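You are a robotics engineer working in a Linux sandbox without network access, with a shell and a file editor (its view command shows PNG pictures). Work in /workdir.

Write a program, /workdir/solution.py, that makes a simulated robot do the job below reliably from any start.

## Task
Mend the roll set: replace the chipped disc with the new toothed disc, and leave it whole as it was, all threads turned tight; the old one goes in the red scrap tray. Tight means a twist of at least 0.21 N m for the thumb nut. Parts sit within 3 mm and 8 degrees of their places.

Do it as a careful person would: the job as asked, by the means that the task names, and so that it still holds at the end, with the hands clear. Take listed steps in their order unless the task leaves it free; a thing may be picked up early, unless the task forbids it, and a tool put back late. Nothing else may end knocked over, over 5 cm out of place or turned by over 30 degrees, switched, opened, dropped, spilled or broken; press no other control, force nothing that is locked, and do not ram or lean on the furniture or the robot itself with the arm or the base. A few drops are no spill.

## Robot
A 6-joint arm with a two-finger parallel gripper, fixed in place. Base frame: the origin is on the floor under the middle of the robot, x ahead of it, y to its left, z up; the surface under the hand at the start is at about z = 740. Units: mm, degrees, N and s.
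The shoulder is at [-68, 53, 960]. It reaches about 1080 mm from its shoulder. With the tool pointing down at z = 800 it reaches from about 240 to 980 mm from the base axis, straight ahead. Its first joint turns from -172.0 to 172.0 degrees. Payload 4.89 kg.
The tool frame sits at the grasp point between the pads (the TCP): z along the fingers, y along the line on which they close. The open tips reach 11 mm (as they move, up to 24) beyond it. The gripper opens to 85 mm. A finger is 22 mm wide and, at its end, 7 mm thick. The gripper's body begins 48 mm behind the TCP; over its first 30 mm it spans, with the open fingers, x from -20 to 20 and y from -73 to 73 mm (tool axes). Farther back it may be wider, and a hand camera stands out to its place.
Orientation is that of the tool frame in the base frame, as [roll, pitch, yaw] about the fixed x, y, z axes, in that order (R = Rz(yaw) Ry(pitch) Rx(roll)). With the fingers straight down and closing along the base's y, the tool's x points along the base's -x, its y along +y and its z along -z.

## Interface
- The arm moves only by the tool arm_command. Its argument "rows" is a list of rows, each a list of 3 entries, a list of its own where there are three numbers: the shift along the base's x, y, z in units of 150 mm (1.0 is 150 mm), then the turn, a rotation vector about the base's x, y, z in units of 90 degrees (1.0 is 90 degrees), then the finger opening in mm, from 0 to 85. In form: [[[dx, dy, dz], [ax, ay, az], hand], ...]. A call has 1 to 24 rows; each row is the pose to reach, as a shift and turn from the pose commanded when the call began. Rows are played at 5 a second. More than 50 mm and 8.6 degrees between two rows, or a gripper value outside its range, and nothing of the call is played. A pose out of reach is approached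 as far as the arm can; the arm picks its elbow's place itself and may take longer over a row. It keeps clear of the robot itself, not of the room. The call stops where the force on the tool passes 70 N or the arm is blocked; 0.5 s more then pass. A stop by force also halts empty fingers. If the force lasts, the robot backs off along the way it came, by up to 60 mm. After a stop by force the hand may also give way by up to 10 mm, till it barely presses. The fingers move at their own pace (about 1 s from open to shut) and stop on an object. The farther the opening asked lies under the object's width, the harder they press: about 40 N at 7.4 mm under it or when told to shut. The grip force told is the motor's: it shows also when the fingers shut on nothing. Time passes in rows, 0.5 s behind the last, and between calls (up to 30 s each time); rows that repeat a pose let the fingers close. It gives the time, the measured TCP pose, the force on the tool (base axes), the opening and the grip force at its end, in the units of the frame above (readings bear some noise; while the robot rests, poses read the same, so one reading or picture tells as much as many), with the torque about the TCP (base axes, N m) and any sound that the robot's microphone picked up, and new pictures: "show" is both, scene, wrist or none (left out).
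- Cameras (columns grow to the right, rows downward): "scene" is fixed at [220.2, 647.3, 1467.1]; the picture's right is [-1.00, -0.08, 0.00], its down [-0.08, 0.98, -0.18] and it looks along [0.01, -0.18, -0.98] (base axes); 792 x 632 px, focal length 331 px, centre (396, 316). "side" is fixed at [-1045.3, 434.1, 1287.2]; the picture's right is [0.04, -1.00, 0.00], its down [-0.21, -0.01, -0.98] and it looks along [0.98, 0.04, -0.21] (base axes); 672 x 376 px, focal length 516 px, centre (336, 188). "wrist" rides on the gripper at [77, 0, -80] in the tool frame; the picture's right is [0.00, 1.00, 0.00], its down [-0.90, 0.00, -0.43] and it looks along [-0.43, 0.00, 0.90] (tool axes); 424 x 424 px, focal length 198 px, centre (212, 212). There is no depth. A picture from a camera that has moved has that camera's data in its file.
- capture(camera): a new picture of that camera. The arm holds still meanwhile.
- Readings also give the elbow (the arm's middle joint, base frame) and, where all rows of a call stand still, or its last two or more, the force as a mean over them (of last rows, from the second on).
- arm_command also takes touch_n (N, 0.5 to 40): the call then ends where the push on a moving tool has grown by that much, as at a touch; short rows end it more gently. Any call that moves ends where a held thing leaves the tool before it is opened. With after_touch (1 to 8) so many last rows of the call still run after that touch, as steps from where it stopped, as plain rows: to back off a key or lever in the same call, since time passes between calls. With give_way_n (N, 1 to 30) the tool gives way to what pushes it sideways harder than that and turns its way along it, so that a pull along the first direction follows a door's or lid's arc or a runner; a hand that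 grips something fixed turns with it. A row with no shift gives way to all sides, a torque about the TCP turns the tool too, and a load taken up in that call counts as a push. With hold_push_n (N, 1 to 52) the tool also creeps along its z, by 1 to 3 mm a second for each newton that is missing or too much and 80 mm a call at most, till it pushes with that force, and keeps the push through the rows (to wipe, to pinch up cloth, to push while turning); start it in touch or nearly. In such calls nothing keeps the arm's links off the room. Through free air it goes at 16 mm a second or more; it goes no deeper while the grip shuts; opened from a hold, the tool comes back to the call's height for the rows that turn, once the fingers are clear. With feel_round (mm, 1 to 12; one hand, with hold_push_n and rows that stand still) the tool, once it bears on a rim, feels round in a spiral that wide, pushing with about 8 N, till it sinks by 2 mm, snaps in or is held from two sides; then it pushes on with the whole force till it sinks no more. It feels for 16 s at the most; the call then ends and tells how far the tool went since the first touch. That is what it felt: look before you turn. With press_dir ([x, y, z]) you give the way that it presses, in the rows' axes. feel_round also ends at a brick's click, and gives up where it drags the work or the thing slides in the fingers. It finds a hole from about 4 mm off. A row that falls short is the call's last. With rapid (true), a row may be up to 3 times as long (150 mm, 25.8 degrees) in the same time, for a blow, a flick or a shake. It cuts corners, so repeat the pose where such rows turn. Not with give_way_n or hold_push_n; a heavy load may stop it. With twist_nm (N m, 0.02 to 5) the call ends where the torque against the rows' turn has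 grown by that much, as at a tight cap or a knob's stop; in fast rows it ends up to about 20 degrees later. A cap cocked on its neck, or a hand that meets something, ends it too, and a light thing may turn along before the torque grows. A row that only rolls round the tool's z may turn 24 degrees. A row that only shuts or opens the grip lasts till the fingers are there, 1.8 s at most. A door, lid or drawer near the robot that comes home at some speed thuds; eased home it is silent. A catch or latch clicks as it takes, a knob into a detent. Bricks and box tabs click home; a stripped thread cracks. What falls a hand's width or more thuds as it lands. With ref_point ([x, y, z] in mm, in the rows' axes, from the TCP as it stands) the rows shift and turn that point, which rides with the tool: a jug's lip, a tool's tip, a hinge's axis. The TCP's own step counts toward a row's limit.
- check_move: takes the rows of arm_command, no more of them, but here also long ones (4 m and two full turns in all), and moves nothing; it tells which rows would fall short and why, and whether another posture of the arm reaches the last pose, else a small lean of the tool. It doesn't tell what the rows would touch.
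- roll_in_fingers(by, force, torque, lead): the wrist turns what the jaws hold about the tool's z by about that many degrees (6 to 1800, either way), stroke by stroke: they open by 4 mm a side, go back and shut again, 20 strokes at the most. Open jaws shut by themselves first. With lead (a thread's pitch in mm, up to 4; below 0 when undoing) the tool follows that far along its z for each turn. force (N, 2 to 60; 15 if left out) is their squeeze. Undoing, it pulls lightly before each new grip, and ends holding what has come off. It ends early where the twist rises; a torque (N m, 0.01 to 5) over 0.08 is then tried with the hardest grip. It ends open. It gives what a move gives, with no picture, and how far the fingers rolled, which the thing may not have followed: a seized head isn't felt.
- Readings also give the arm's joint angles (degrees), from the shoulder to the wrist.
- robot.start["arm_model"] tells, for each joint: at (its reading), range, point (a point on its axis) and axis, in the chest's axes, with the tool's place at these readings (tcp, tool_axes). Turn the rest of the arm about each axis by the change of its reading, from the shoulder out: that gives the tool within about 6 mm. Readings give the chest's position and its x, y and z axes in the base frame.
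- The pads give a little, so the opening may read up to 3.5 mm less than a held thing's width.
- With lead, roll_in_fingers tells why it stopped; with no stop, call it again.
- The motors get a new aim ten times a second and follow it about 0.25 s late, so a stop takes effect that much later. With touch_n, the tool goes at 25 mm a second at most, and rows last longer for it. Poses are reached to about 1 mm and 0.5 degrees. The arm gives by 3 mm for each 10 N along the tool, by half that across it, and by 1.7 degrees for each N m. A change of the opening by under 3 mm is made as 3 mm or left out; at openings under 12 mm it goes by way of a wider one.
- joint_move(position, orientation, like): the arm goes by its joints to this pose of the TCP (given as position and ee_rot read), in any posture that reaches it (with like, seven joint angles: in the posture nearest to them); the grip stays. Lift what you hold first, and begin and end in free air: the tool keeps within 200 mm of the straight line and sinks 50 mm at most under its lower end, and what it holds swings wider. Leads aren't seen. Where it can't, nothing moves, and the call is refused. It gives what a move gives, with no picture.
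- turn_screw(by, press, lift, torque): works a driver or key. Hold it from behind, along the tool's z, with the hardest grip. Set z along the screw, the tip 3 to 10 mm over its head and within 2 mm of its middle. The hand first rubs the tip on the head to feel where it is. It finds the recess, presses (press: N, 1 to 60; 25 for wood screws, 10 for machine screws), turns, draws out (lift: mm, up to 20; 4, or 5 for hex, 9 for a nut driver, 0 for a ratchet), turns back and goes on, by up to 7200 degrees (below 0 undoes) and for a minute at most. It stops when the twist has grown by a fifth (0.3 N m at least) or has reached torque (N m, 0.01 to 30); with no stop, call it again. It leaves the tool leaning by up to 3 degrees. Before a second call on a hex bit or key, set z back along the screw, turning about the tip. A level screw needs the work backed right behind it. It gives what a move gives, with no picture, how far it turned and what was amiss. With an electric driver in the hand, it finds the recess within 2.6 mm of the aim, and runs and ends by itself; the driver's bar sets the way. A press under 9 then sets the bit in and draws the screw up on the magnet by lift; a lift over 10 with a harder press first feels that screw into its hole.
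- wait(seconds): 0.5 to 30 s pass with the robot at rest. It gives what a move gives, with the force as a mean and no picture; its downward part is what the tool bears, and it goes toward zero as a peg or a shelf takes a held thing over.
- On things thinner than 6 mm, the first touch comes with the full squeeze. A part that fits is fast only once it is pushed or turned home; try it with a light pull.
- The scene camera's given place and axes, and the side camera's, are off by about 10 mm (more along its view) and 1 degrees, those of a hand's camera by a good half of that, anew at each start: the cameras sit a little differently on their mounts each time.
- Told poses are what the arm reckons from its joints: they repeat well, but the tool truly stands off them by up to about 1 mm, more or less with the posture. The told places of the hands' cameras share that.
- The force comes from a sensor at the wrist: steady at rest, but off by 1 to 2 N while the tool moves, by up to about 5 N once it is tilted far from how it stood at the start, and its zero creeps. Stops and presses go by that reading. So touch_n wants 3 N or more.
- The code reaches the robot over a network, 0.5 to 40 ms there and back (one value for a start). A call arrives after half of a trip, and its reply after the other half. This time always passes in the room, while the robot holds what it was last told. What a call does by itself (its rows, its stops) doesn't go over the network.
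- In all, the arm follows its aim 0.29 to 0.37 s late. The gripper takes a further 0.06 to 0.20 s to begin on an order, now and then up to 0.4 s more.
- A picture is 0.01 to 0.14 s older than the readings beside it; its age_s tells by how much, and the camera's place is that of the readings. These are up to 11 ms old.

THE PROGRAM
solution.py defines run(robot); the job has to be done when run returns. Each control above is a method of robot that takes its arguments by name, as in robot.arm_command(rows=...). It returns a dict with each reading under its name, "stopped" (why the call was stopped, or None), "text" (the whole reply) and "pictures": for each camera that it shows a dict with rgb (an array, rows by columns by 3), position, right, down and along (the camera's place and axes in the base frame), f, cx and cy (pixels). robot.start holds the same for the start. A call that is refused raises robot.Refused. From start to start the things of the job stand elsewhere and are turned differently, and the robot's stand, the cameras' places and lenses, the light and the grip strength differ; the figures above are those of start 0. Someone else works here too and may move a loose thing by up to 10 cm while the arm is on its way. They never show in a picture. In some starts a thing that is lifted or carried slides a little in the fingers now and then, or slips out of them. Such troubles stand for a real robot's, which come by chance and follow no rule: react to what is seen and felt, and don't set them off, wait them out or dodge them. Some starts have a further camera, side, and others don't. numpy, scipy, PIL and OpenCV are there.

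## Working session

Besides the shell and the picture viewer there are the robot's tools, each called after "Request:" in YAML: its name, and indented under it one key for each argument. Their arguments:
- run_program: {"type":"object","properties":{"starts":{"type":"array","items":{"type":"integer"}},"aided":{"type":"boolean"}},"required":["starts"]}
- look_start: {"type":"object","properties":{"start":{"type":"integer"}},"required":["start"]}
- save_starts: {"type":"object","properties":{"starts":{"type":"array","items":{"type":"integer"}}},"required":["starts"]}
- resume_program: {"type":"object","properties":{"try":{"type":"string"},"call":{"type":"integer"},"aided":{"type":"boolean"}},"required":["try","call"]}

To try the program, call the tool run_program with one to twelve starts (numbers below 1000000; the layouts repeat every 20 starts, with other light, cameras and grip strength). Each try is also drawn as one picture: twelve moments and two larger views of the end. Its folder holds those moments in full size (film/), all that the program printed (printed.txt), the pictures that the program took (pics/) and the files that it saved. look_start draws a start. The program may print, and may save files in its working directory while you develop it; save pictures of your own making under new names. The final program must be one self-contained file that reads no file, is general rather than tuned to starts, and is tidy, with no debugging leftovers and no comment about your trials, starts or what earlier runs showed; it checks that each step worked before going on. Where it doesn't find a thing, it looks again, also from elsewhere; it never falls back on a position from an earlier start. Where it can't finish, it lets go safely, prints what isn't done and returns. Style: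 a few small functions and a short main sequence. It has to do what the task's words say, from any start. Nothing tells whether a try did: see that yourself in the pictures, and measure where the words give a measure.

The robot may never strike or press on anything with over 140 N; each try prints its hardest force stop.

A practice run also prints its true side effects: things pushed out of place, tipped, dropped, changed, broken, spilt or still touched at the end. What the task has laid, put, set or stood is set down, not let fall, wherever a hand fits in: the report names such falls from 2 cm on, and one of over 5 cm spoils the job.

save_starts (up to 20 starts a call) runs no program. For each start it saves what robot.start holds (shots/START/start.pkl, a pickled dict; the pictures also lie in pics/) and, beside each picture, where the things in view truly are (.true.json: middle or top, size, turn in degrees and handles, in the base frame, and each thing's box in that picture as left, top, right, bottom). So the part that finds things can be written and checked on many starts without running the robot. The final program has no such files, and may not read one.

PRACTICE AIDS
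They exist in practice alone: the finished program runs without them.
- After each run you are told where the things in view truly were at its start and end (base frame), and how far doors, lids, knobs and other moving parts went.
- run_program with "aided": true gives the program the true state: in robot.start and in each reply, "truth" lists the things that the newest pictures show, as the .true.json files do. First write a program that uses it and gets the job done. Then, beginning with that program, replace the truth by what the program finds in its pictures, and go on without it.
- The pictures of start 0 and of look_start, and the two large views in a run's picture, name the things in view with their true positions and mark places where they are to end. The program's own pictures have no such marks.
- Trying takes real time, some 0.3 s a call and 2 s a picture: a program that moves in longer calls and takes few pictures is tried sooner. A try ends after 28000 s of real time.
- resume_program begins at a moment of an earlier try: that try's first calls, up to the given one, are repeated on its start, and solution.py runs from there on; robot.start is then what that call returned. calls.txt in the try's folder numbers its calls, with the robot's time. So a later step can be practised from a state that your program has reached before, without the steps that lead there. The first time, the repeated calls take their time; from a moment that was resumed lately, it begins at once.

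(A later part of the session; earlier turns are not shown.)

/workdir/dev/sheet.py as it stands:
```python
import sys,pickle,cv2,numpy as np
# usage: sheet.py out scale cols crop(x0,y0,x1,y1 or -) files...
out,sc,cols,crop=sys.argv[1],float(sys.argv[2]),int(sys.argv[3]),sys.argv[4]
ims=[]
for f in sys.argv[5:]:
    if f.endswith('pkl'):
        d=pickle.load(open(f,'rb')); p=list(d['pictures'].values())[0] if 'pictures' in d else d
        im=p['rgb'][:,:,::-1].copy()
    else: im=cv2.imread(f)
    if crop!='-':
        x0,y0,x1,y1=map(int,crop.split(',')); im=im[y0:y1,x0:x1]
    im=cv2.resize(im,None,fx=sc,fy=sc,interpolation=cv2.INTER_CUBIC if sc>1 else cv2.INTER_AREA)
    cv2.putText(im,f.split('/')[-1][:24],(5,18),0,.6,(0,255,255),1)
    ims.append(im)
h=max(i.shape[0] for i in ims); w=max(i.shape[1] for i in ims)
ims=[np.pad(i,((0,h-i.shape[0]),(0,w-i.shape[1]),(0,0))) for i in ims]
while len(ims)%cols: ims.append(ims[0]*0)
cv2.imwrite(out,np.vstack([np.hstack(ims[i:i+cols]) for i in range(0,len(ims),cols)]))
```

View /workdir/start0/pics/000_scene.png

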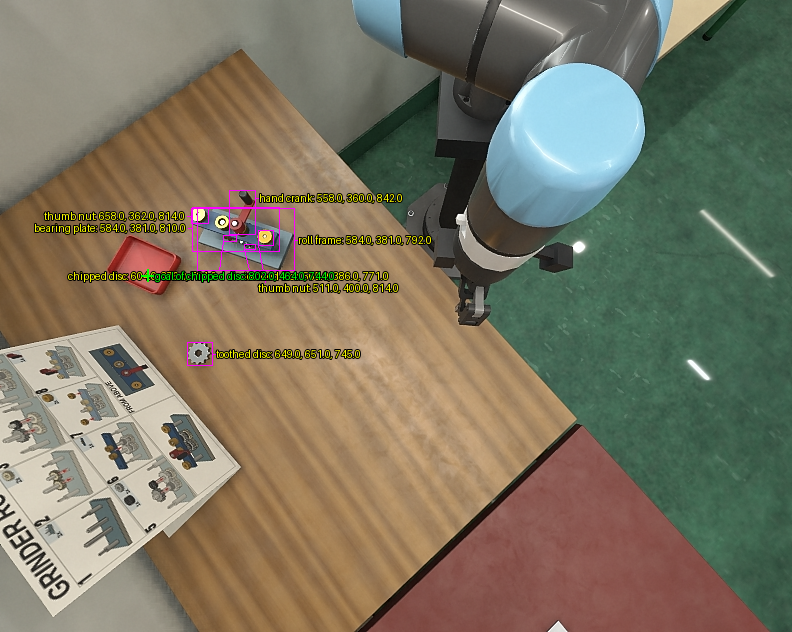

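```bash
cd /workdir && ls runs/009_start21 runs/006_start2 runs/007_start2 runs/004_start2 runs/002_start0 && cat dev/e8.py && python3 dev/sheet.py v/a.jpg 1.2 3 - runs/009_start21/{s0,s1,c0,c1,c2,c3}.pkl && head -c 2500 runs/009_start21/printed.txt
```

```text
runs/002_start0:
a.pkl
b.pkl
c.pkl
calls.txt
d.pkl
e.pkl
f.pkl
film
film.png
g.pkl
h.pkl
i.pkl
j.pkl
k.pkl
l.pkl
pics
printed.txt
solution.py

runs/004_start2:
a.pkl
b.pkl
c.pkl
calls.txt
d.pkl
e.pkl
f0.pkl
f1.pkl
film
film.png
g0.pkl
g1.pkl
h0.pkl
h1.pkl
pics
printed.txt
solution.py

runs/006_start2:
calls.txt
collar_down.pkl
collar_held.pkl
collar_set.pkl
discA_down.pkl
discA_held.pkl
discA_set.pkl
film
film.png
nut0_set.pkl
nut1_set.pkl
old_down.pkl
old_held.pkl
old_set.pkl
open1.pkl
open2.pkl
open3.pkl
open4.pkl
open5.pkl
p1.pkl
p2.pkl
p3.pkl
pics
plate_down.pkl
plate_held.pkl
plate_set.pkl
printed.txt
solution.py

runs/007_start2:
calls.txt
collar_held.pkl
collar_seated.pkl
discA_held.pkl
discA_seated.pkl
film
film.png
new_after.pkl
new_held.pkl
new_seated.pkl
nut0_held.pkl
nut_after.pkl
nut_on.pkl
pics
plate_after.pkl
plate_held.pkl
plate_seated.pkl
printed.txt
solution.py

runs/009_start21:
c0.pkl
c1.pkl
c2.pkl
c3.pkl
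calls.txt
film
film.png
pics
printed.txt
s0.pkl
s1.pkl
solution.py
def run(robot):
    a = Arm(robot)
    fr = [t for t in robot.start['truth'] if t['name'] == 'roll frame'][0]
    c = np.array(fr['centre'], float); c[2] = 800; y = fr['yaw']
    az = np.degrees(np.arctan2(c[1], c[0] - 60))
    for i, d in enumerate((0, 25)):
        t = np.radians(az + d)
        a.go([60 + 560 * np.cos(t), 560 * np.sin(t), 1120], down(180 + az + d), hold=1); a.shot(f's{i}')
    t = np.radians(az)
    a.go([60 + 560 * np.cos(t), 560 * np.sin(t), 1050], down(180 + az))
    for i, (d, dist) in enumerate(((-135, 260), (-45, 215), (45, 215), (135, 260))):
        a.look(c, dist, 180 + az + d * .9, 0, f'c{i}')
    a.go(a.p + [0, 0, 50], down(180 + az))
    for cam in ('wrist', 'scene'):
        print(robot.capture(camera=cam)['truth'])
c0 t 10.3 p [532.4, 645.3, 954.0] rot [179.9, 0.2, 110.3] F [-0.3, 0.0, 0.8] T [-0.01, -0.06, 0.02] w 85.2 0.1 J7 113.9  {"joints allow a turn about the tool's z of": [60.0, -290.0]}
c1 t 13.3 p [529.2, 610.2, 913.8] rot [179.8, 0.1, -168.6] F [-0.5, 0.1, 0.4] T [-0.02, -0.04, 0.01] w 85.2 0.0 J7 31.0  {"joints allow a turn about the tool's z of": [140.0, -200.0]}
c2 t 16.4 p [545.0, 597.6, 914.1] rot [179.9, 0.1, -87.8] F [-0.5, -0.4, 0.4] T [0.07, -0.07, 0.0] w 85.2 0.0 J7 -51.3  {"joints allow a turn about the tool's z of": [220.0, -120.0]}
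c3 t 19.4 p [578.5, 608.8, 954.4] rot [-179.9, 0.1, -6.7] F [-0.4, -0.1, -0.1] T [-0.03, -0.05, -0.01] w 85.2 0.1 J7 -133.4  {"joints allow a turn about the tool's z of": [300.0, -40.0]}
[{'name': 'roll frame', 'centre': [544.0, 613.0, 792.0], 'size': [200.0, 90.0, 104.0], 'yaw': -34.0, 'tilt': 0, 'foot_top_z': [740.0, 844.0]}, {'name': 'drive gear', 'centre': [527.0, 624.0, 761.0], 'size': [38.0, 39.0, 10.0], 'yaw': -34.0, 'tilt': 0, 'foot_top_z': [756.0, 766.0]}, {'name': 'drive gear', 'centre': [561.0, 602.0, 761.0], 'size': [38.0, 39.0, 10.0], 'yaw': -24.0, 'tilt': 0, 'foot_top_z': [756.0, 766.0]}, {'name': 'toothed disc', 'centre': [527.0, 624.0, 771.0], 'size': [47.0, 48.0, 10.0], 'yaw': -34.0, 'tilt': 0, 'foot_top_z': [766.0, 776.0]}, {'name': 'toothed disc', 'centre': [468.0, 799.0, 745.0], 'size': [47.0, 48.0, 10.0], 'yaw': 121.0, 'tilt': 0, 'foot_top_z': [740.0, 750.0]}, {'name': 'toothed disc', 'centre': [527.0, 624.0, 791.0], 'size': [47.0, 48.0, 10.0], 'yaw': -34.0, 'tilt': 0, 'foot_top_z': [786.0, 796.0]}, {'name': 'bearing plate', 'centre': [544.0, 613.0, 810.0], 'size': [184.0, 40.0, 26.0], 'yaw': -34.0, 'tilt': 0, 'foot_top_z': [797.0, 823.0]}, {'name': 'hand crank', 'centre': [512.0, 601.0, 842.0], 'size': [27.0, 80.0, 40.0], 'yaw': -34.0, 'tilt': 3, 'foot_top_z': [820.0, 865.0]}, {'name': 'thumb nut', 'centre': [481.0, 655.0, 814.0], 'size': [30.0, 30.0, 14.0], 'yaw': -34.0, 'tilt': 0, 'foot_top_z': [807.0, 821.0]}, {'name': 'thumb nut', 'centre': [607.0, 571.0, 814.0], 'size': [30.0, 30.0, 14.0], 'yaw': -34.0, 'tilt': 0, 'foot_top_z': [807.0, 821.0]}, {'name': 'chipped disc', 'centre': [561.0, 602.0, 781.0], 'size': [47.0, 48.0, 10.0], 'yaw': -24.0, 'tilt': 0, 'foot_top_z': [776.0, 786.0]}, {'name': 'red scrap tray', 'top': [675.0, 429.0, 744.0], 'size':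 [124.0, 94.0], 'yaw': -27.0}, {'name': 'scrap tray', 'centre': [675.0, 429.0, 752.0], 'size': [130.0, 100.0, 25.0], 'yaw': -27.0, 'tilt': 0, 'foo
```

View /workdir/v/a.jpg

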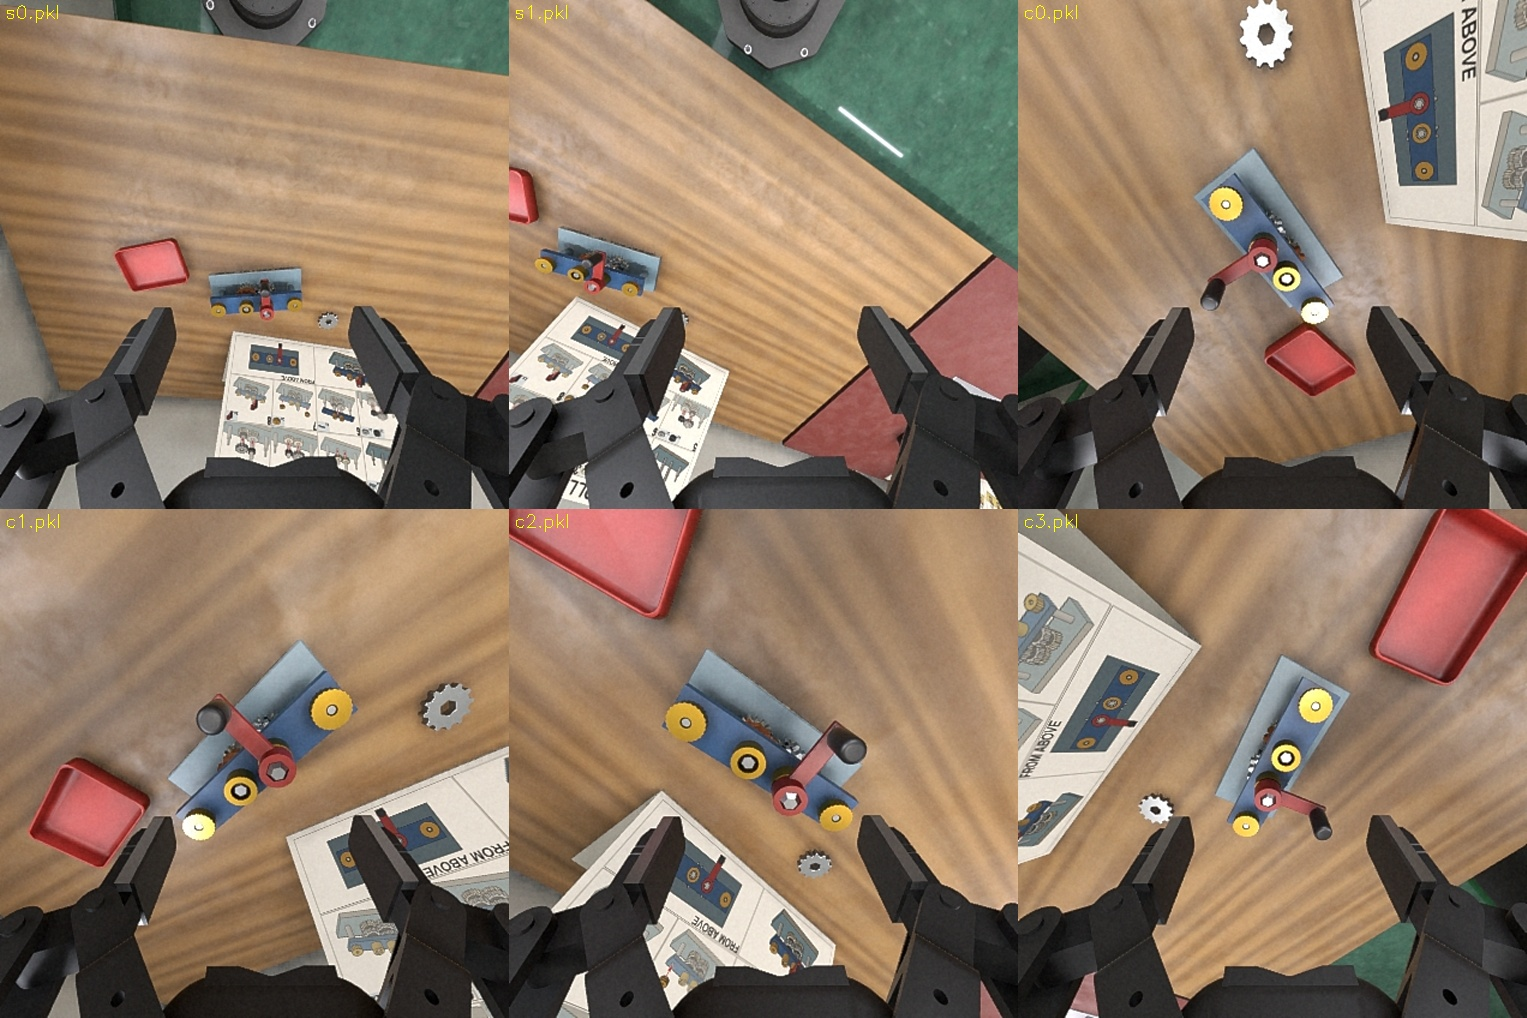

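```bash
cd /workdir && cat > dev/chk.py <<'E'
import json,glob,numpy as np
for s in range(20):
    T={}
    for f in sorted(glob.glob(f'shots/{s}/pics/*.true.json')):
        d=json.load(open(f))
        L=d if isinstance(d,list) else d.get('things',d)
        for t in L:
            T[(t['name'],tuple(t.get('centre',t.get('top'))))]=t
    fr=[t for k,t in T.items() if k[0]=='roll frame']
    if not fr: print(s,'no frame'); continue
    fr=fr[0]; c=np.array(fr['centre']); y=np.radians(fr['yaw'])
    o=[]
    for k,t in T.items():
        p=np.array(k[1])-c; u=p[0]*np.cos(y)+p[1]*np.sin(y); v=-p[0]*np.sin(y)+p[1]*np.cos(y)
        if k[0] in('chipped disc','hand crank','scrap tray') or (k[0]=='toothed disc' and k[1][2]<750): o.append(f"{k[0][:5]}({u:.0f},{v:.0f},{k[1][2]:.0f},{t['yaw']-fr['yaw']:.0f})")
    print(s,fr['centre'][:2],fr['yaw'],' '.join(sorted(o)))
E
python3 dev/chk.py; python3 dev/sheet.py v/a.jpg 2 4 112,150,312,350 runs/006_start2/{plate,discA,collar,old}_held.pkl runs/007_start2/{new,nut0}_held.pkl runs/004_start2/{a,b}.pkl runs/007_start2/{new_after,plate_after,nut_after,nut_on}.pkl
```

```text
0 [584.0, 381.0] -14.0 chipp(21,-0,781,10) hand (-20,-27,842,0) tooth(-2,278,745,-42)
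1 [544.0, 613.0] -34.0 chipp(20,0,781,10) hand (-20,-28,842,0) tooth(-167,112,745,155)
2 [357.0, 520.0] 14.0 chipp(21,0,781,10) hand (-20,-27,842,0) tooth(13,199,745,29)
3 [527.0, 541.0] -9.0 chipp(20,1,781,10) hand (-20,-27,842,1) scrap(164,-144,752,-3) tooth(-176,-55,745,161)
4 [502.0, 648.0] -42.0 chipp(20,0,781,10) hand (-20,-27,842,0) tooth(-53,-162,745,111)
5 [427.0, 606.0] -77.0 chipp(20,1,781,10) hand (-20,-27,842,0) tooth(-22,-188,745,173)
6 [384.0, 387.0] -25.0 chipp(20,-1,781,10) hand (-20,-28,842,0) tooth(-212,198,745,112)
7 [509.0, 599.0] -85.0 chipp(20,-1,781,10) hand (-20,-27,842,0) tooth(128,-170,745,25)
8 [560.0, 532.0] -89.0 chipp(20,1,781,10) hand (-19,-28,842,0) tooth(-100,-181,745,-1)
9 [539.0, 318.0] -33.0 chipp(20,0,781,10) hand (-19,-27,842,0) scrap(57,177,752,-13) tooth(-296,80,745,110)
10 [557.0, 503.0] -43.0 chipp(21,-0,781,10) hand (-19,-28,842,1) tooth(-188,60,745,-123)
11 [598.0, 460.0] -57.0 chipp(20,-0,781,10) hand (-20,-27,842,0) tooth(-85,-215,745,-47)
12 [425.0, 535.0] -35.0 chipp(20,1,781,10) hand (-20,-27,842,0) tooth(-205,91,745,-34)
13 [507.0, 477.0] -53.0 chipp(20,-0,781,10) hand (-20,-28,842,0) tooth(-350,171,745,142)
14 [361.0, 528.0] -100.0 chipp(20,1,781,10) hand (-20,-27,842,0) tooth(-212,-251,745,70)
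15 [448.0, 651.0] -63.0 chipp(20,-0,781,10) hand (-20,-28,842,0) scrap(319,-38,752,-19) tooth(-219,-100,745,241)
16 [672.0, 192.0] -89.0 chipp(20,-0,781,10) hand (-20,-28,842,0) scrap(198,-120,752,-24) tooth(-42,-147,745,-90)
17 [436.0, 426.0] 13.0 chipp(20,1,781,10) hand (-20,-27,842,0) scrap(94,-182,752,-88) tooth(-40,203,745,125)
18 [580.0, 448.0] -5.0 chipp(20,-0,781,10) hand (-20,-28,842,0) scrap(160,-140,752,-22) tooth(-113,141,745,-108)
19 [474.0, 377.0] -128.0 chipp(20,0,781,10) hand (-20,-27,842,0) tooth(-109,-254,745,96)
```

View /workdir/v/a.jpg

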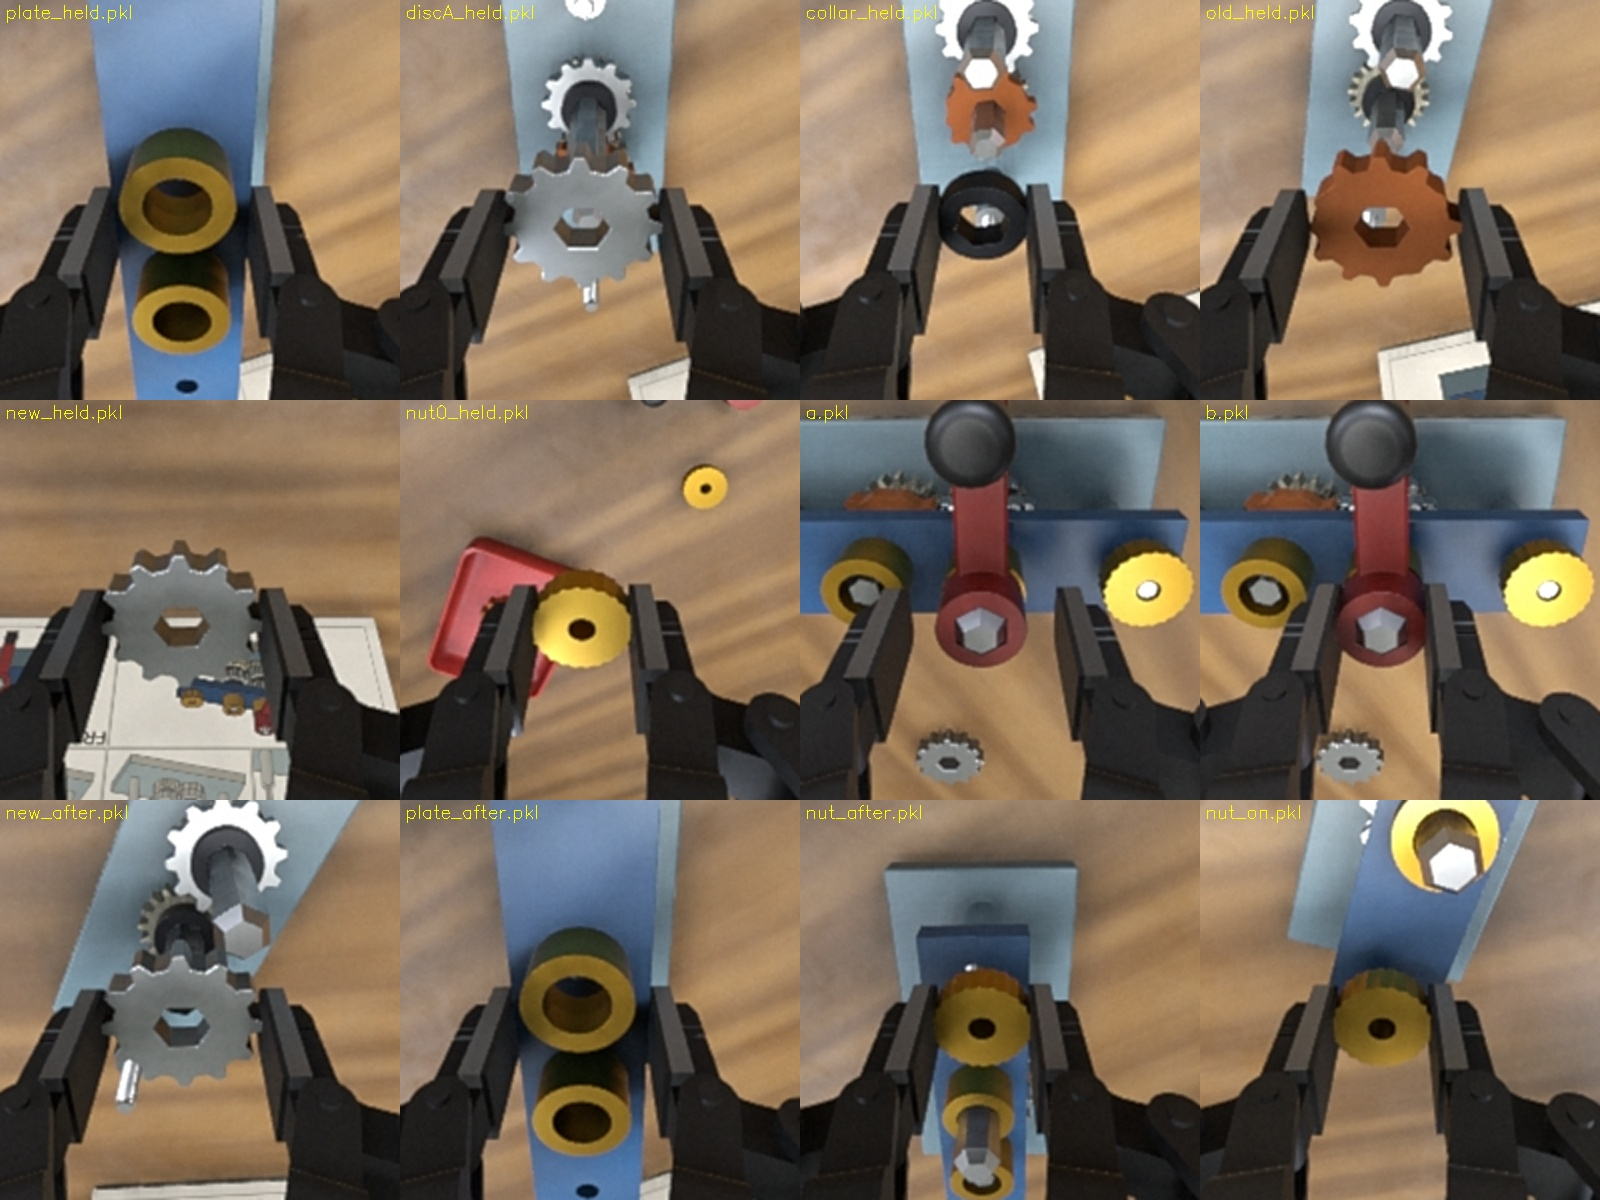

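```bash
cd /workdir && python3 dev/sheet.py v/a.jpg 1.25 3 - runs/004_start2/{c,d,e}.pkl runs/006_start2/{open1,open3,open5,p1,p2,p3}.pkl; python3 - <<'E'
import pickle
d=pickle.load(open('runs/006_start2/p1.pkl','rb'))
print({k:v for k,v in d.items() if k not in('pictures','truth','text')}); print({k:v for k,v in d['pictures']['wrist'].items() if k!='rgb'})
for t in d['truth']: print(t)
E
```

```text
{'stopped': None, 'taken': ''}
{'position': array([114.9, 593.6, 975.1]), 'right': array([-0.239 ,  0.9711, -0.0031]), 'down': array([0.876 , 0.217 , 0.4308]), 'along': array([ 0.419 ,  0.1002, -0.9024]), 'f': 198.3, 'cx': 212.0, 'cy': 212.0, 'age_s': 0.055}
{'name': 'roll frame', 'centre': [357.0, 520.0, 792.0], 'size': [200.0, 90.0, 104.0], 'yaw': 14.0, 'tilt': 0, 'foot_top_z': [740.0, 844.0]}
{'name': 'drive gear', 'centre': [338.0, 516.0, 761.0], 'size': [38.0, 39.0, 10.0], 'yaw': 14.0, 'tilt': 0, 'foot_top_z': [756.0, 766.0]}
{'name': 'drive gear', 'centre': [377.0, 525.0, 761.0], 'size': [38.0, 39.0, 10.0], 'yaw': 24.0, 'tilt': 0, 'foot_top_z': [756.0, 766.0]}
{'name': 'toothed disc', 'centre': [338.0, 516.0, 771.0], 'size': [47.0, 48.0, 10.0], 'yaw': 14.0, 'tilt': 0, 'foot_top_z': [766.0, 776.0]}
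{'name': 'spacing collar', 'centre': [377.0, 525.0, 771.0], 'size': [28.0, 28.0, 10.0], 'yaw': 24.0, 'tilt': 0, 'foot_top_z': [766.0, 776.0]}
{'name': 'spacing collar', 'centre': [338.0, 516.0, 781.0], 'size': [28.0, 28.0, 10.0], 'yaw': 14.0, 'tilt': 0, 'foot_top_z': [776.0, 786.0]}
{'name': 'toothed disc', 'centre': [322.0, 716.0, 745.0], 'size': [47.0, 48.0, 10.0], 'yaw': 43.0, 'tilt': 0, 'foot_top_z': [740.0, 750.0]}
{'name': 'toothed disc', 'centre': [149.0, 640.0, 745.0], 'size': [47.0, 48.0, 10.0], 'yaw': 14.0, 'tilt': 0, 'foot_top_z': [740.0, 750.0]}
{'name': 'spacing collar', 'centre': [220.0, 620.0, 745.0], 'size': [28.0, 28.0, 10.0], 'yaw': 24.0, 'tilt': 0, 'foot_top_z': [740.0, 750.0]}
{'name': 'bearing plate', 'centre': [170.0, 479.0, 753.0], 'size': [184.0, 40.0, 26.0], 'yaw': -45.0, 'tilt': 0, 'foot_top_z': [740.0, 766.0]}
{'name': 'hand crank', 'centre': [406.0, 354.0, 760.0], 'size': [27.0, 80.0, 40.0], 'yaw': 14.0, 'tilt': 0, 'foot_top_z': [740.0, 780.0]}
{'name': 'thumb nut', 'centre': [470.0, 300.0, 747.0], 'size': [30.0, 30.0, 14.0], 'yaw': -147.0, 'tilt': 0, 'foot_top_z': [740.0, 754.0]}
{'name': 'thumb nut', 'centre': [469.0, 380.0, 747.0], 'size': [30.0, 30.0, 14.0], 'yaw': -94.0, 'tilt': 0, 'foot_top_z': [740.0, 754.0]}
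{'name': 'chipped disc', 'centre': [617.0, 264.0, 749.0], 'size': [47.0, 48.0, 10.0], 'yaw': 80.0, 'tilt': 0, 'foot_top_z': [744.0, 754.0]}
{'name': 'red scrap tray', 'top': [617.0, 263.0, 744.0], 'size': [124.0, 94.0], 'yaw': -10.0}
{'name': 'leaflet', 'centre': [533.0, 829.0, 873.0], 'size': [420.0, 193.0, 265.0], 'yaw': -48.0, 'tilt': 0, 'foot_top_z': [740.0, 1005.0]}
```

View /workdir/v/a.jpg

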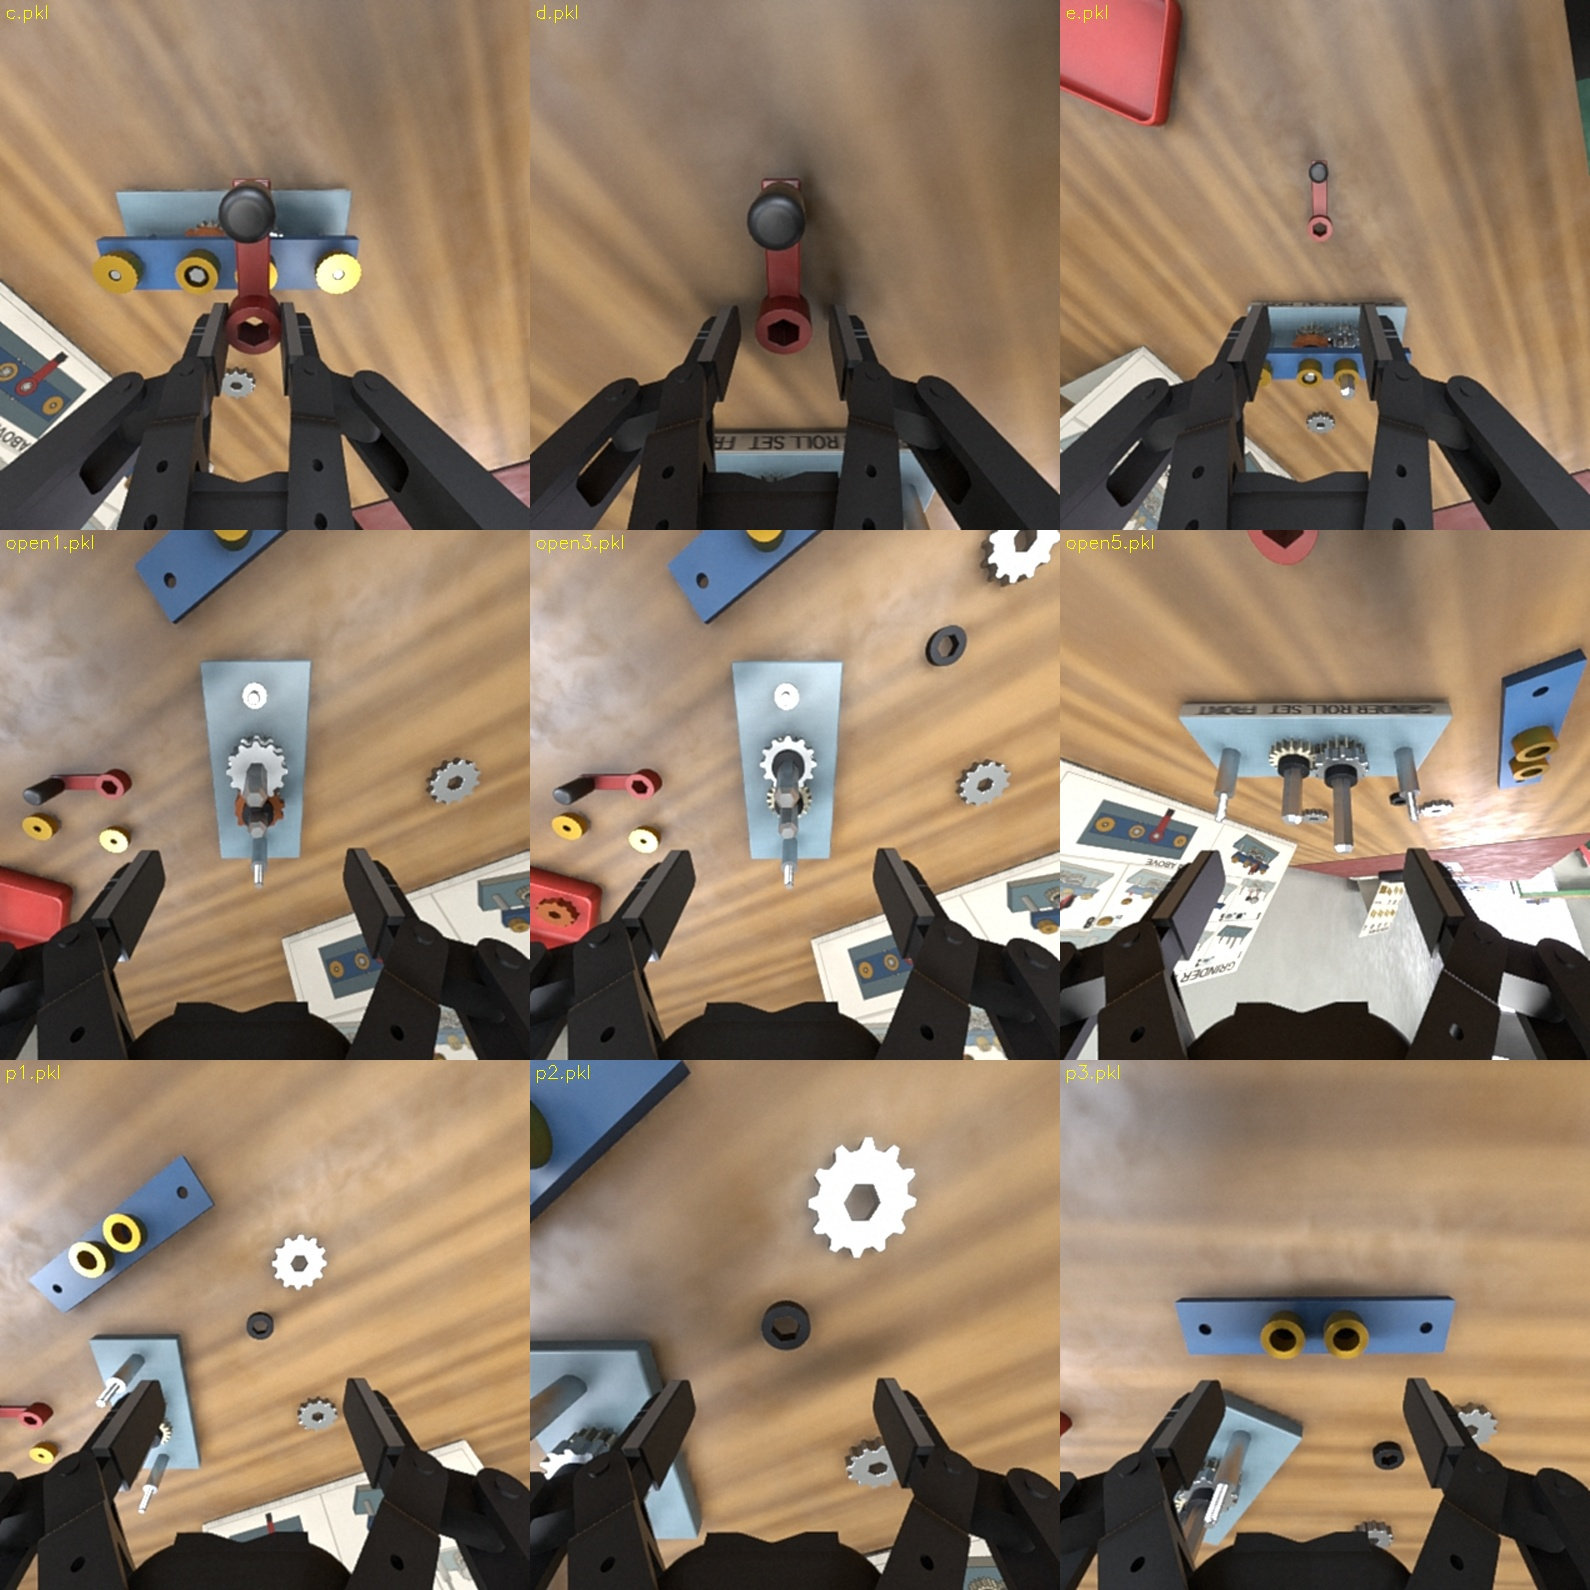

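```bash
cd /workdir && cat > dev/geo.py <<'E'
import cv2
import numpy as np
from scipy.optimize import least_squares
from scipy.spatial import ConvexHull
from scipy.spatial.transform import Rotation

inv = np.linalg.inv
norm = np.linalg.norm


def rigid(x=0.0, y=0.0, z=0.0, rx=0.0, ry=0.0, rz=0.0):
    """A 4x4 pose from a shift (mm) and a rotation vector (degrees)."""
    pose = np.eye(4)
    pose[:3, :3] = cv2.Rodrigues(np.radians([rx, ry, rz]))[0]
    pose[:3, 3] = x, y, z
    return pose


def apply(pose, points):
    return np.asarray(points, float) @ pose[:3, :3].T + pose[:3, 3]


def turn_of(pose):
    return Rotation.from_matrix(pose[:3, :3]).as_rotvec(degrees=True)


def yaw_of(pose):
    return np.degrees(np.arctan2(pose[1, 0], pose[0, 0]))


def polar(radius, degrees):
    angle = np.radians(degrees)
    return np.stack([radius * np.cos(angle), radius * np.sin(angle)], -1)


def circle(diameter, x=0, y=0):
    return polar(diameter / 2, np.arange(0, 360, 10)) + [x, y]


def hexagon(flats, x=0, turn=0):
    return polar(flats / 3 ** 0.5, np.arange(30, 390, 60) + turn) + [x, 0]


def box(length, width, x=0, y=0):
    return np.array([[1, 1], [-1, 1], [-1, -1], [1, -1]]) * [length / 2, width / 2] + [x, y]


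def trace(outline, z):
    """Points about 1.2 mm apart on an outline, each with its direction."""
    rows = []
    for a, b in zip(outline, np.roll(outline, -1, 0)):
        count = max(1, round(norm(b - a) / 1.2))
        rows += [[*(a + (b - a) * (i + 0.5) / count), z, *((b - a) / norm(b - a)), 0] for i in range(count)]
    return np.array(rows)


def hull(corners):
    return np.unique(ConvexHull(corners).equations.round(5), axis=0)


class Shape:
    """A body of upright prisms, each (outline, bottom, top, bores...), as edge points and convex solids."""

    def __init__(self, *prisms):
        self.prisms = prisms
        edges = [trace(o, z) for outline, low, high, *bores in prisms
                 for o, z in [(outline, low), (outline, high)] + [(bore, high) for bore in bores]]
        self.points, self.tangents = np.hsplit(np.vstack(edges), 2)
        self.solids = [hull([[*p, z] for p in outline for z in (low, high)]) for outline, low, high, *_ in prisms]

    def placed(self, pose):
        def flat(outline):
            return outline @ pose[:2, :2].T + pose[:2, 3]
        return [(flat(outline), low + pose[2, 3], high + pose[2, 3], *map(flat, bores))
                for outline, low, high, *bores in self.prisms]


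def hidden(points, eye, solids, slack):
    """Which points a convex solid hides from the eye; the solids are shrunk by slack."""
    result = np.zeros(len(points), bool)
    for planes in solids:
        near = points @ planes[:, :3].T + planes[:, 3] + slack
        far = planes[:, :3] @ eye + planes[:, 3] + slack
        cut = near / np.where(near == far, 1e-9, near - far)
        result |= np.where(near >= far, cut, 0).max(1).clip(0) < np.where(near < far, cut, 1).min(1).clip(None, 1)
    return result


def tip_length(opening):
    """How far the fingertips reach beyond the TCP."""
    return float(np.interp(opening, [20, 28, 40, 48, 60, 85], [24.1, 23.8, 22.5, 21.4, 18.9, 10.8]))


def finger_solids(opening):
    gap, tip = opening / 2, tip_length(opening)
    solids = [hull([[x, y, z] for x in (-38, 38) for y in (-40, 40) for z in (-75, -52)])]
    for side in (-1, 1):
        pad = [[x, side * y, z] for x in (-11, 11) for y in (gap, gap + 8) for z in (tip - 40, tip)]
        link = [[x, side * y, z] for x in (-19, 19)
                for y, z in ((gap, tip - 38), (gap + 30, tip - 38), (12, -60), (73, -60))]
        solids += [hull(pad), hull(link)]
    return solids


HAND_CAMERA = rigid(77, 0, -80) @ rigid(ry=-25.4) @ rigid(rz=90)


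class View:
    """A picture, the pose of its camera and the solids that stand in its way."""

    def __init__(self, picture, mount=np.eye(4), opening=None):
        self.rgb = picture['rgb'].astype(np.float32)
        self.focal, self.centre = picture['f'], np.array([picture['cx'], picture['cy']]) - 0.5
        self.told = np.eye(4)
        self.told[:3] = np.transpose([picture[k] for k in ('right', 'down', 'along', 'position')])
        self.camera = self.told @ mount
        self.tool = self.told @ inv(HAND_CAMERA)
        self.screens = [] if opening is None else [(self.tool, finger_solids(opening))]

    def project(self, points, camera=None):
        local = apply(inv(self.camera if camera is None else camera), points)
        return self.centre + self.focal * local[..., :2] / np.maximum(local[..., 2:], 1)

    def sees(self, points):
        pixels = self.project(points)
        seen = ((pixels > 4) & (pixels < np.array(self.rgb.shape[1::-1]) - 5)).all(-1)
        for pose, solids in self.screens:
            local = inv(pose)
            seen[seen] = ~hidden(apply(local, points[seen]), apply(local, self.camera[:3, 3]), solids, -1.0)
        return seen

    def colours(self, pixels):
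        x, y = np.moveaxis(pixels.astype(np.float32), -1, 0)
        return cv2.remap(self.rgb, x, y, cv2.INTER_CUBIC, borderMode=cv2.BORDER_REPLICATE)


def match_edges(view, shape, pose, reach):
    """Pairs the visible edge points with the sharpest colour step up to reach pixels across them."""
    seen = view.sees(apply(pose, shape.points))
    seen[seen] = ~hidden(shape.points[seen], apply(inv(pose), view.camera[:3, 3]), shape.solids, 0.3)
    points = shape.points[seen]
    if not len(points):
        return points, np.zeros((0, 2)), np.zeros((0, 2)), np.zeros(0)
    pixels = view.project(apply(pose, points))
    along = view.project(apply(pose, points + 0.5 * shape.tangents[seen])) - pixels
    along /= norm(along, axis=1, keepdims=True)
    across = along[:, ::-1] * [1, -1]
    steps = np.arange(-reach - 0.5, reach + 0.6, 0.5)
    line = pixels[:, None] + steps[:, None] * across[:, None]

    def slope(direction):
        half = 0.6 * direction[:, None]
        return norm(view.colours(line + half) - view.colours(line - half), axis=2)
    sharp = slope(across)
    peak = (sharp[:, 1:-1] >= sharp[:, :-2]) & (sharp[:, 1:-1] > sharp[:, 2:])
    strength = (sharp - slope(along)).clip(0)[:, 1:-1] * peak
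    best = (np.sqrt(strength) * np.exp(-(steps[1:-1] / reach) ** 2)).argmax(1)
    rows = np.arange(len(points))
    before, at, after = (sharp[rows, best + i] for i in range(3))
    offset = steps[best + 1] + 0.25 * (after - before) / np.maximum(2 * at - before - after, 1e-3)
    weight = strength[rows, best] ** 2 / (strength[rows, best] ** 2 + 14 ** 2)
    return points, pixels + offset.clip(-reach, reach)[:, None] * across, across, weight


def fit(shape, pose, views, free=(0, 1, 5), reaches=(5, 3, 2, 1.5, 1.5), mount=False):
    """Shifts and turns a shape about its free axes until its edges lie on those in the views.

    With mount, the cameras are corrected too. Returns the pose and the share of edge points that were met.
    """
    for reach in reaches:
        matches = [match_edges(view, shape, pose, reach) for view in views]
        weights = np.concatenate([m[3] for m in matches])
        if len(weights) < 20:
            return pose, 0.0

        def changes(values):
            step = np.zeros(6)
            step[list(free)] = values[:len(free)]
            return rigid(*step), rigid(*values[len(free):])

        def misses(values):
            step, shift = changes(values)
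            return np.concatenate([((view.project(apply(pose @ step, points), view.camera @ shift) - found) * across).sum(1)
                                   for view, (points, found, across, _) in zip(views, matches)])
        values = np.zeros(len(free) + 6 * mount)
        slopes = np.stack([misses(0.01 * unit) - misses(values) for unit in np.eye(len(values))], 1) / 0.01
        for _ in range(6):
            miss = misses(values)
            trust = weights / (1 + (miss / (0.3 * reach)) ** 2)
            values -= np.linalg.solve(slopes.T * trust @ slopes + 0.02 * np.eye(len(values)), slopes.T @ (trust * miss))
        step, shift = changes(values)
        pose = pose @ step
        for view in views:
            view.camera = view.camera @ shift
    return pose, float(np.mean(weights * (abs(miss) < 0.7)))
E
cat > dev/mod.py <<'E'
from geo import *
TEETH = np.vstack([polar(np.array([20, 24, 24, 20]), a + np.array([-9, -4, 4, 9])) for a in range(0, 360, 30)])
DISC = Shape((TEETH, 0, 10, hexagon(13.6)))
COLLAR = Shape((circle(28), 0, 10, hexagon(13.6)))
GEAR = Shape((circle(37), 0, 10))
NUT = Shape((circle(29.6), 0, 14, circle(7.5)))
PLATE = Shape((box(184, 40), 0, 10, circle(8, -76), circle(8, 76)), *[(circle(27, u), 10, 26, circle(17, u)) for u in (-20, 20)])
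CRANK = Shape((circle(27), 0, 16, hexagon(13.6)), (box(14, 56, 0, -38), 0, 6), (circle(16, 0, -58), 6, 38))
FRAME = Shape((box(200, 90), 0, 16), (hexagon(12, -20), 16, 104), (hexagon(12, 20, 10), 16, 82),
              *[(circle(d, u), lo, hi) for u in (-76, 76) for d, lo, hi in ((13, 16, 57), (6, 57, 80))])
SEATS = dict(discA0=(DISC, rigid(-20, 0, 26)), collarA=(COLLAR, rigid(-20, 0, 36)), collarB0=(COLLAR, rigid(20, 0, 26, rz=10)),
    old=(DISC, rigid(20, 0, 36, rz=10)), collar=(COLLAR, rigid(20, 0, 46, rz=10)), discA=(DISC, rigid(-20, 0, 46)),
    plate=(PLATE, rigid(0, 0, 57)), nut0=(NUT, rigid(-76, 0, 67)), nut1=(NUT, rigid(76, 0, 67)), crank=(CRANK, rigid(-20, 0, 83, rx=3)))
def assembly(*off):
    return Shape(*FRAME.prisms, *[p for k, (s, T) in SEATS.items() if k not in off for p in s.placed(T)])
E
cat > dev/util.py <<'E'
import pickle, cv2, numpy as np, sys
sys.path.insert(0, '/workdir/dev')
def load(f): return pickle.load(open(f if f.endswith('pkl') else f + '.pkl', 'rb'))
def overlay(G, view, items, scale=3, crop=None, pad=15, size=None):
    im = cv2.resize(view.rgb[:, :, ::-1].astype('u1'), None, fx=scale, fy=scale, interpolation=cv2.INTER_CUBIC); allp = []
    for shape, pose in items:
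        pts, found, across, w = G.match_edges(view, shape, pose, 1.5)
        if not len(pts): continue
        px = view.project(G.apply(pose, pts)); allp.append(px)
        miss = abs(((px - found) * across).sum(1))
        for p, ww, m in zip(px, w, miss):
            c = (0, 255, 0) if ww > .4 and m < .7 else (255, 0, 255)
            cv2.circle(im, tuple(int(round(v * 16)) for v in (p + .5) * scale - .5), 12, c, -1, shift=4)
    if crop is None and allp:
        a = np.vstack(allp); c = (a.min(0) + a.max(0)) / 2; h = (a.max(0) - a.min(0)).max() / 2 + pad
        crop = [max(0, int(c[0] - h)), max(0, int(c[1] - h)), int(c[0] + h), int(c[1] + h)]
    if crop is not None: im = im[crop[1] * scale:crop[3] * scale, crop[0] * scale:crop[2] * scale]
    if size: im = cv2.resize(im, None, fx=size / max(im.shape), fy=size / max(im.shape), interpolation=cv2.INTER_AREA)
    return im
def sheet(ims, cols, out='/workdir/v/a.jpg'):
    h = max(i.shape[0] for i in ims); w = max(i.shape[1] for i in ims)
    ims = [np.pad(i, ((0, h - i.shape[0]), (0, w - i.shape[1]), (0, 0))) for i in ims]
    while len(ims) % cols: ims.append(ims[0] * 0)
    cv2.imwrite(out, np.vstack([np.hstack(ims[i:i + cols]) for i in range(0, len(ims), cols)]))
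def vec(G, T): return np.round([*T[:3, 3], *G.turn_of(T)], 2)
np.set_printoptions(suppress=True, linewidth=200)
E
cat > dev/t1.py <<'E'
from util import *; import geo as G; from mod import *; import time
d=load('/workdir/shots/0/start'); v=View(d['pictures']['wrist']); print(d['position'], d['ee_rot'], vec(G,v.tool))
A=assembly(); ims=[]
import ast
for s in (21,23,26,29,30,33,34,36,37,39):
    ds=[load(f'/workdir/runs/009_start{s}/c{i}') for i in range(4)]
    fr=[t for t in ds[1]['truth'] if t['name']=='roll frame'][0]
    T=rigid(*fr['centre'][:2],740,rz=fr['yaw']); t0=time.time()
    vs=[View(d['pictures']['wrist'],opening=85) for d in ds]
    T,q=fit(A,T,vs,reaches=(10,8,6,4,3,2,1.5,1.5,1.5),mount=True)
    print(s,fr['centre'],fr['yaw'],vec(G,T),round(q,2),vec(G,inv(vs[0].told)@vs[0].camera),round(time.time()-t0,1))
    for v in vs:
        T2,q2=fit(A,T,[v],reaches=(1.5,1.5)); print('      ',vec(G,inv(T)@T2)[[0,1,5]],round(q2,2),end='')
    print()
    if s in(21,33): ims+=[overlay(G,v,[(A,T)],scale=4,size=520) for v in vs[:3]]
sheet(ims,3)
E
cd dev && python3 t1.py
```

```text
[128.6, 516.2, 1023.2] [-180.0, 0.0, -180.0] [ 128.72  516.73 1023.21   -0.    179.99   -0.08]
21 [544.0, 613.0, 792.0] -34.0 [545.18 612.45 740.     0.     0.   -33.58] 0.62 [-5.62 -0.42 -1.53  0.32  0.48  0.27] 2.7
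       [-0.08 -0.09  0.05] 0.6       [-0.13  0.01 -0.06] 0.63       [0.03 0.05 0.04] 0.62       [ 0.21 -0.01 -0.03] 0.64
23 [527.0, 541.0, 792.0] -9.0 [527.19 540.91 740.     0.     0.   -10.35] 0.64 [-0.91  1.91 -0.71  0.58 -1.12  1.31] 2.1
       [ 0.09 -0.01  0.02] 0.72       [-0.07 -0.   -0.12] 0.63       [ 0.09 -0.01  0.01] 0.56       [-0.01  0.03  0.07] 0.65
26 [384.0, 387.0, 792.0] -25.0 [383.92 387.09 740.     0.     0.   -25.  ] 0.43 [ 9.12  0.81 -4.84 -0.37  0.29  0.46] 2.1
       [ 0.24 -0.06 -0.09] 0.5       [-0.26  0.03  0.16] 0.43       [ 0.09  0.19 -0.2 ] 0.33       [ 0.04  0.12 -0.11] 0.44
29 [539.0, 318.0, 792.0] -33.0 [539.03 319.03 740.     0.     0.   -33.05] 0.64 [ 1.95  1.65 -4.82  0.51 -0.12  0.57] 1.9
       [-0.09 -0.02  0.  ] 0.73       [-0.17  0.07 -0.09] 0.6       [ 0.15  0.04 -0.03] 0.59       [ 0.06 -0.07  0.13] 0.63
30 [557.0, 503.0, 792.0] -43.0 [557.65 503.01 740.     0.     0.   -42.38] 0.59 [  7.35   2.65 -11.91   0.06  -0.31  -0.08] 1.9
       [-0.49 -0.06  0.03] 0.61       [-0.21  0.08 -0.02] 0.57       [0.28 0.05 0.05] 0.59       [ 0.18 -0.22 -0.1 ] 0.64
33 [507.0, 477.0, 792.0] -53.0 [509.09 476.25 740.     0.     0.   -52.84] 0.61 [-0.79  4.9  -3.37 -0.07  0.23  0.16] 1.9
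       [-0.07  0.03  0.11] 0.64       [-0.23  0.01 -0.06] 0.6       [0.08 0.09 0.04] 0.54       [ 0.19 -0.04 -0.12] 0.7
34 [361.0, 528.0, 792.0] -100.0 [361.97 528.17 740.    -0.    -0.   -99.46] 0.48 [ 2.17  4.03 -0.47 -0.22  0.18  0.23] 2.0
       [-0.12 -0.2  -0.05] 0.52       [-0.19  0.18 -0.07] 0.45       [0.12 0.09 0.12] 0.49       [ 0.39 -0.05 -0.09] 0.49
36 [672.0, 192.0, 792.0] -89.0 [671.28 190.27 740.     0.     0.   -88.41] 0.58 [ 3.86  2.4  -3.6   0.5   0.11 -0.2 ] 2.1
       [-0.22 -0.04  0.  ] 0.56       [-0.01  0.06  0.  ] 0.54       [ 0.09 -0.01  0.03] 0.56       [ 0.05 -0.03 -0.02] 0.65
37 [436.0, 426.0, 792.0] 13.0 [434.53 428.58 740.     0.     0.    11.3 ] 0.65 [-3.13  1.06 -2.67  0.28 -1.11  1.54] 2.0
       [0.09 0.01 0.01] 0.69       [ 0.02 -0.03 -0.13] 0.67       [-0.07  0.01 -0.09] 0.62       [ 0.08 -0.03  0.27] 0.64
39 [474.0, 377.0, 792.0] -128.0 [ 474.78  377.4   740.     -0.     -0.   -125.84] 0.64 [-3.73  1.35  1.33  0.49  0.85 -1.37] 2.1
       [-0.01 -0.12 -0.07] 0.62       [-0.02  0.06  0.13] 0.6       [-0.02 -0.06 -0.08] 0.66       [0.11 0.07 0.02] 0.7
```

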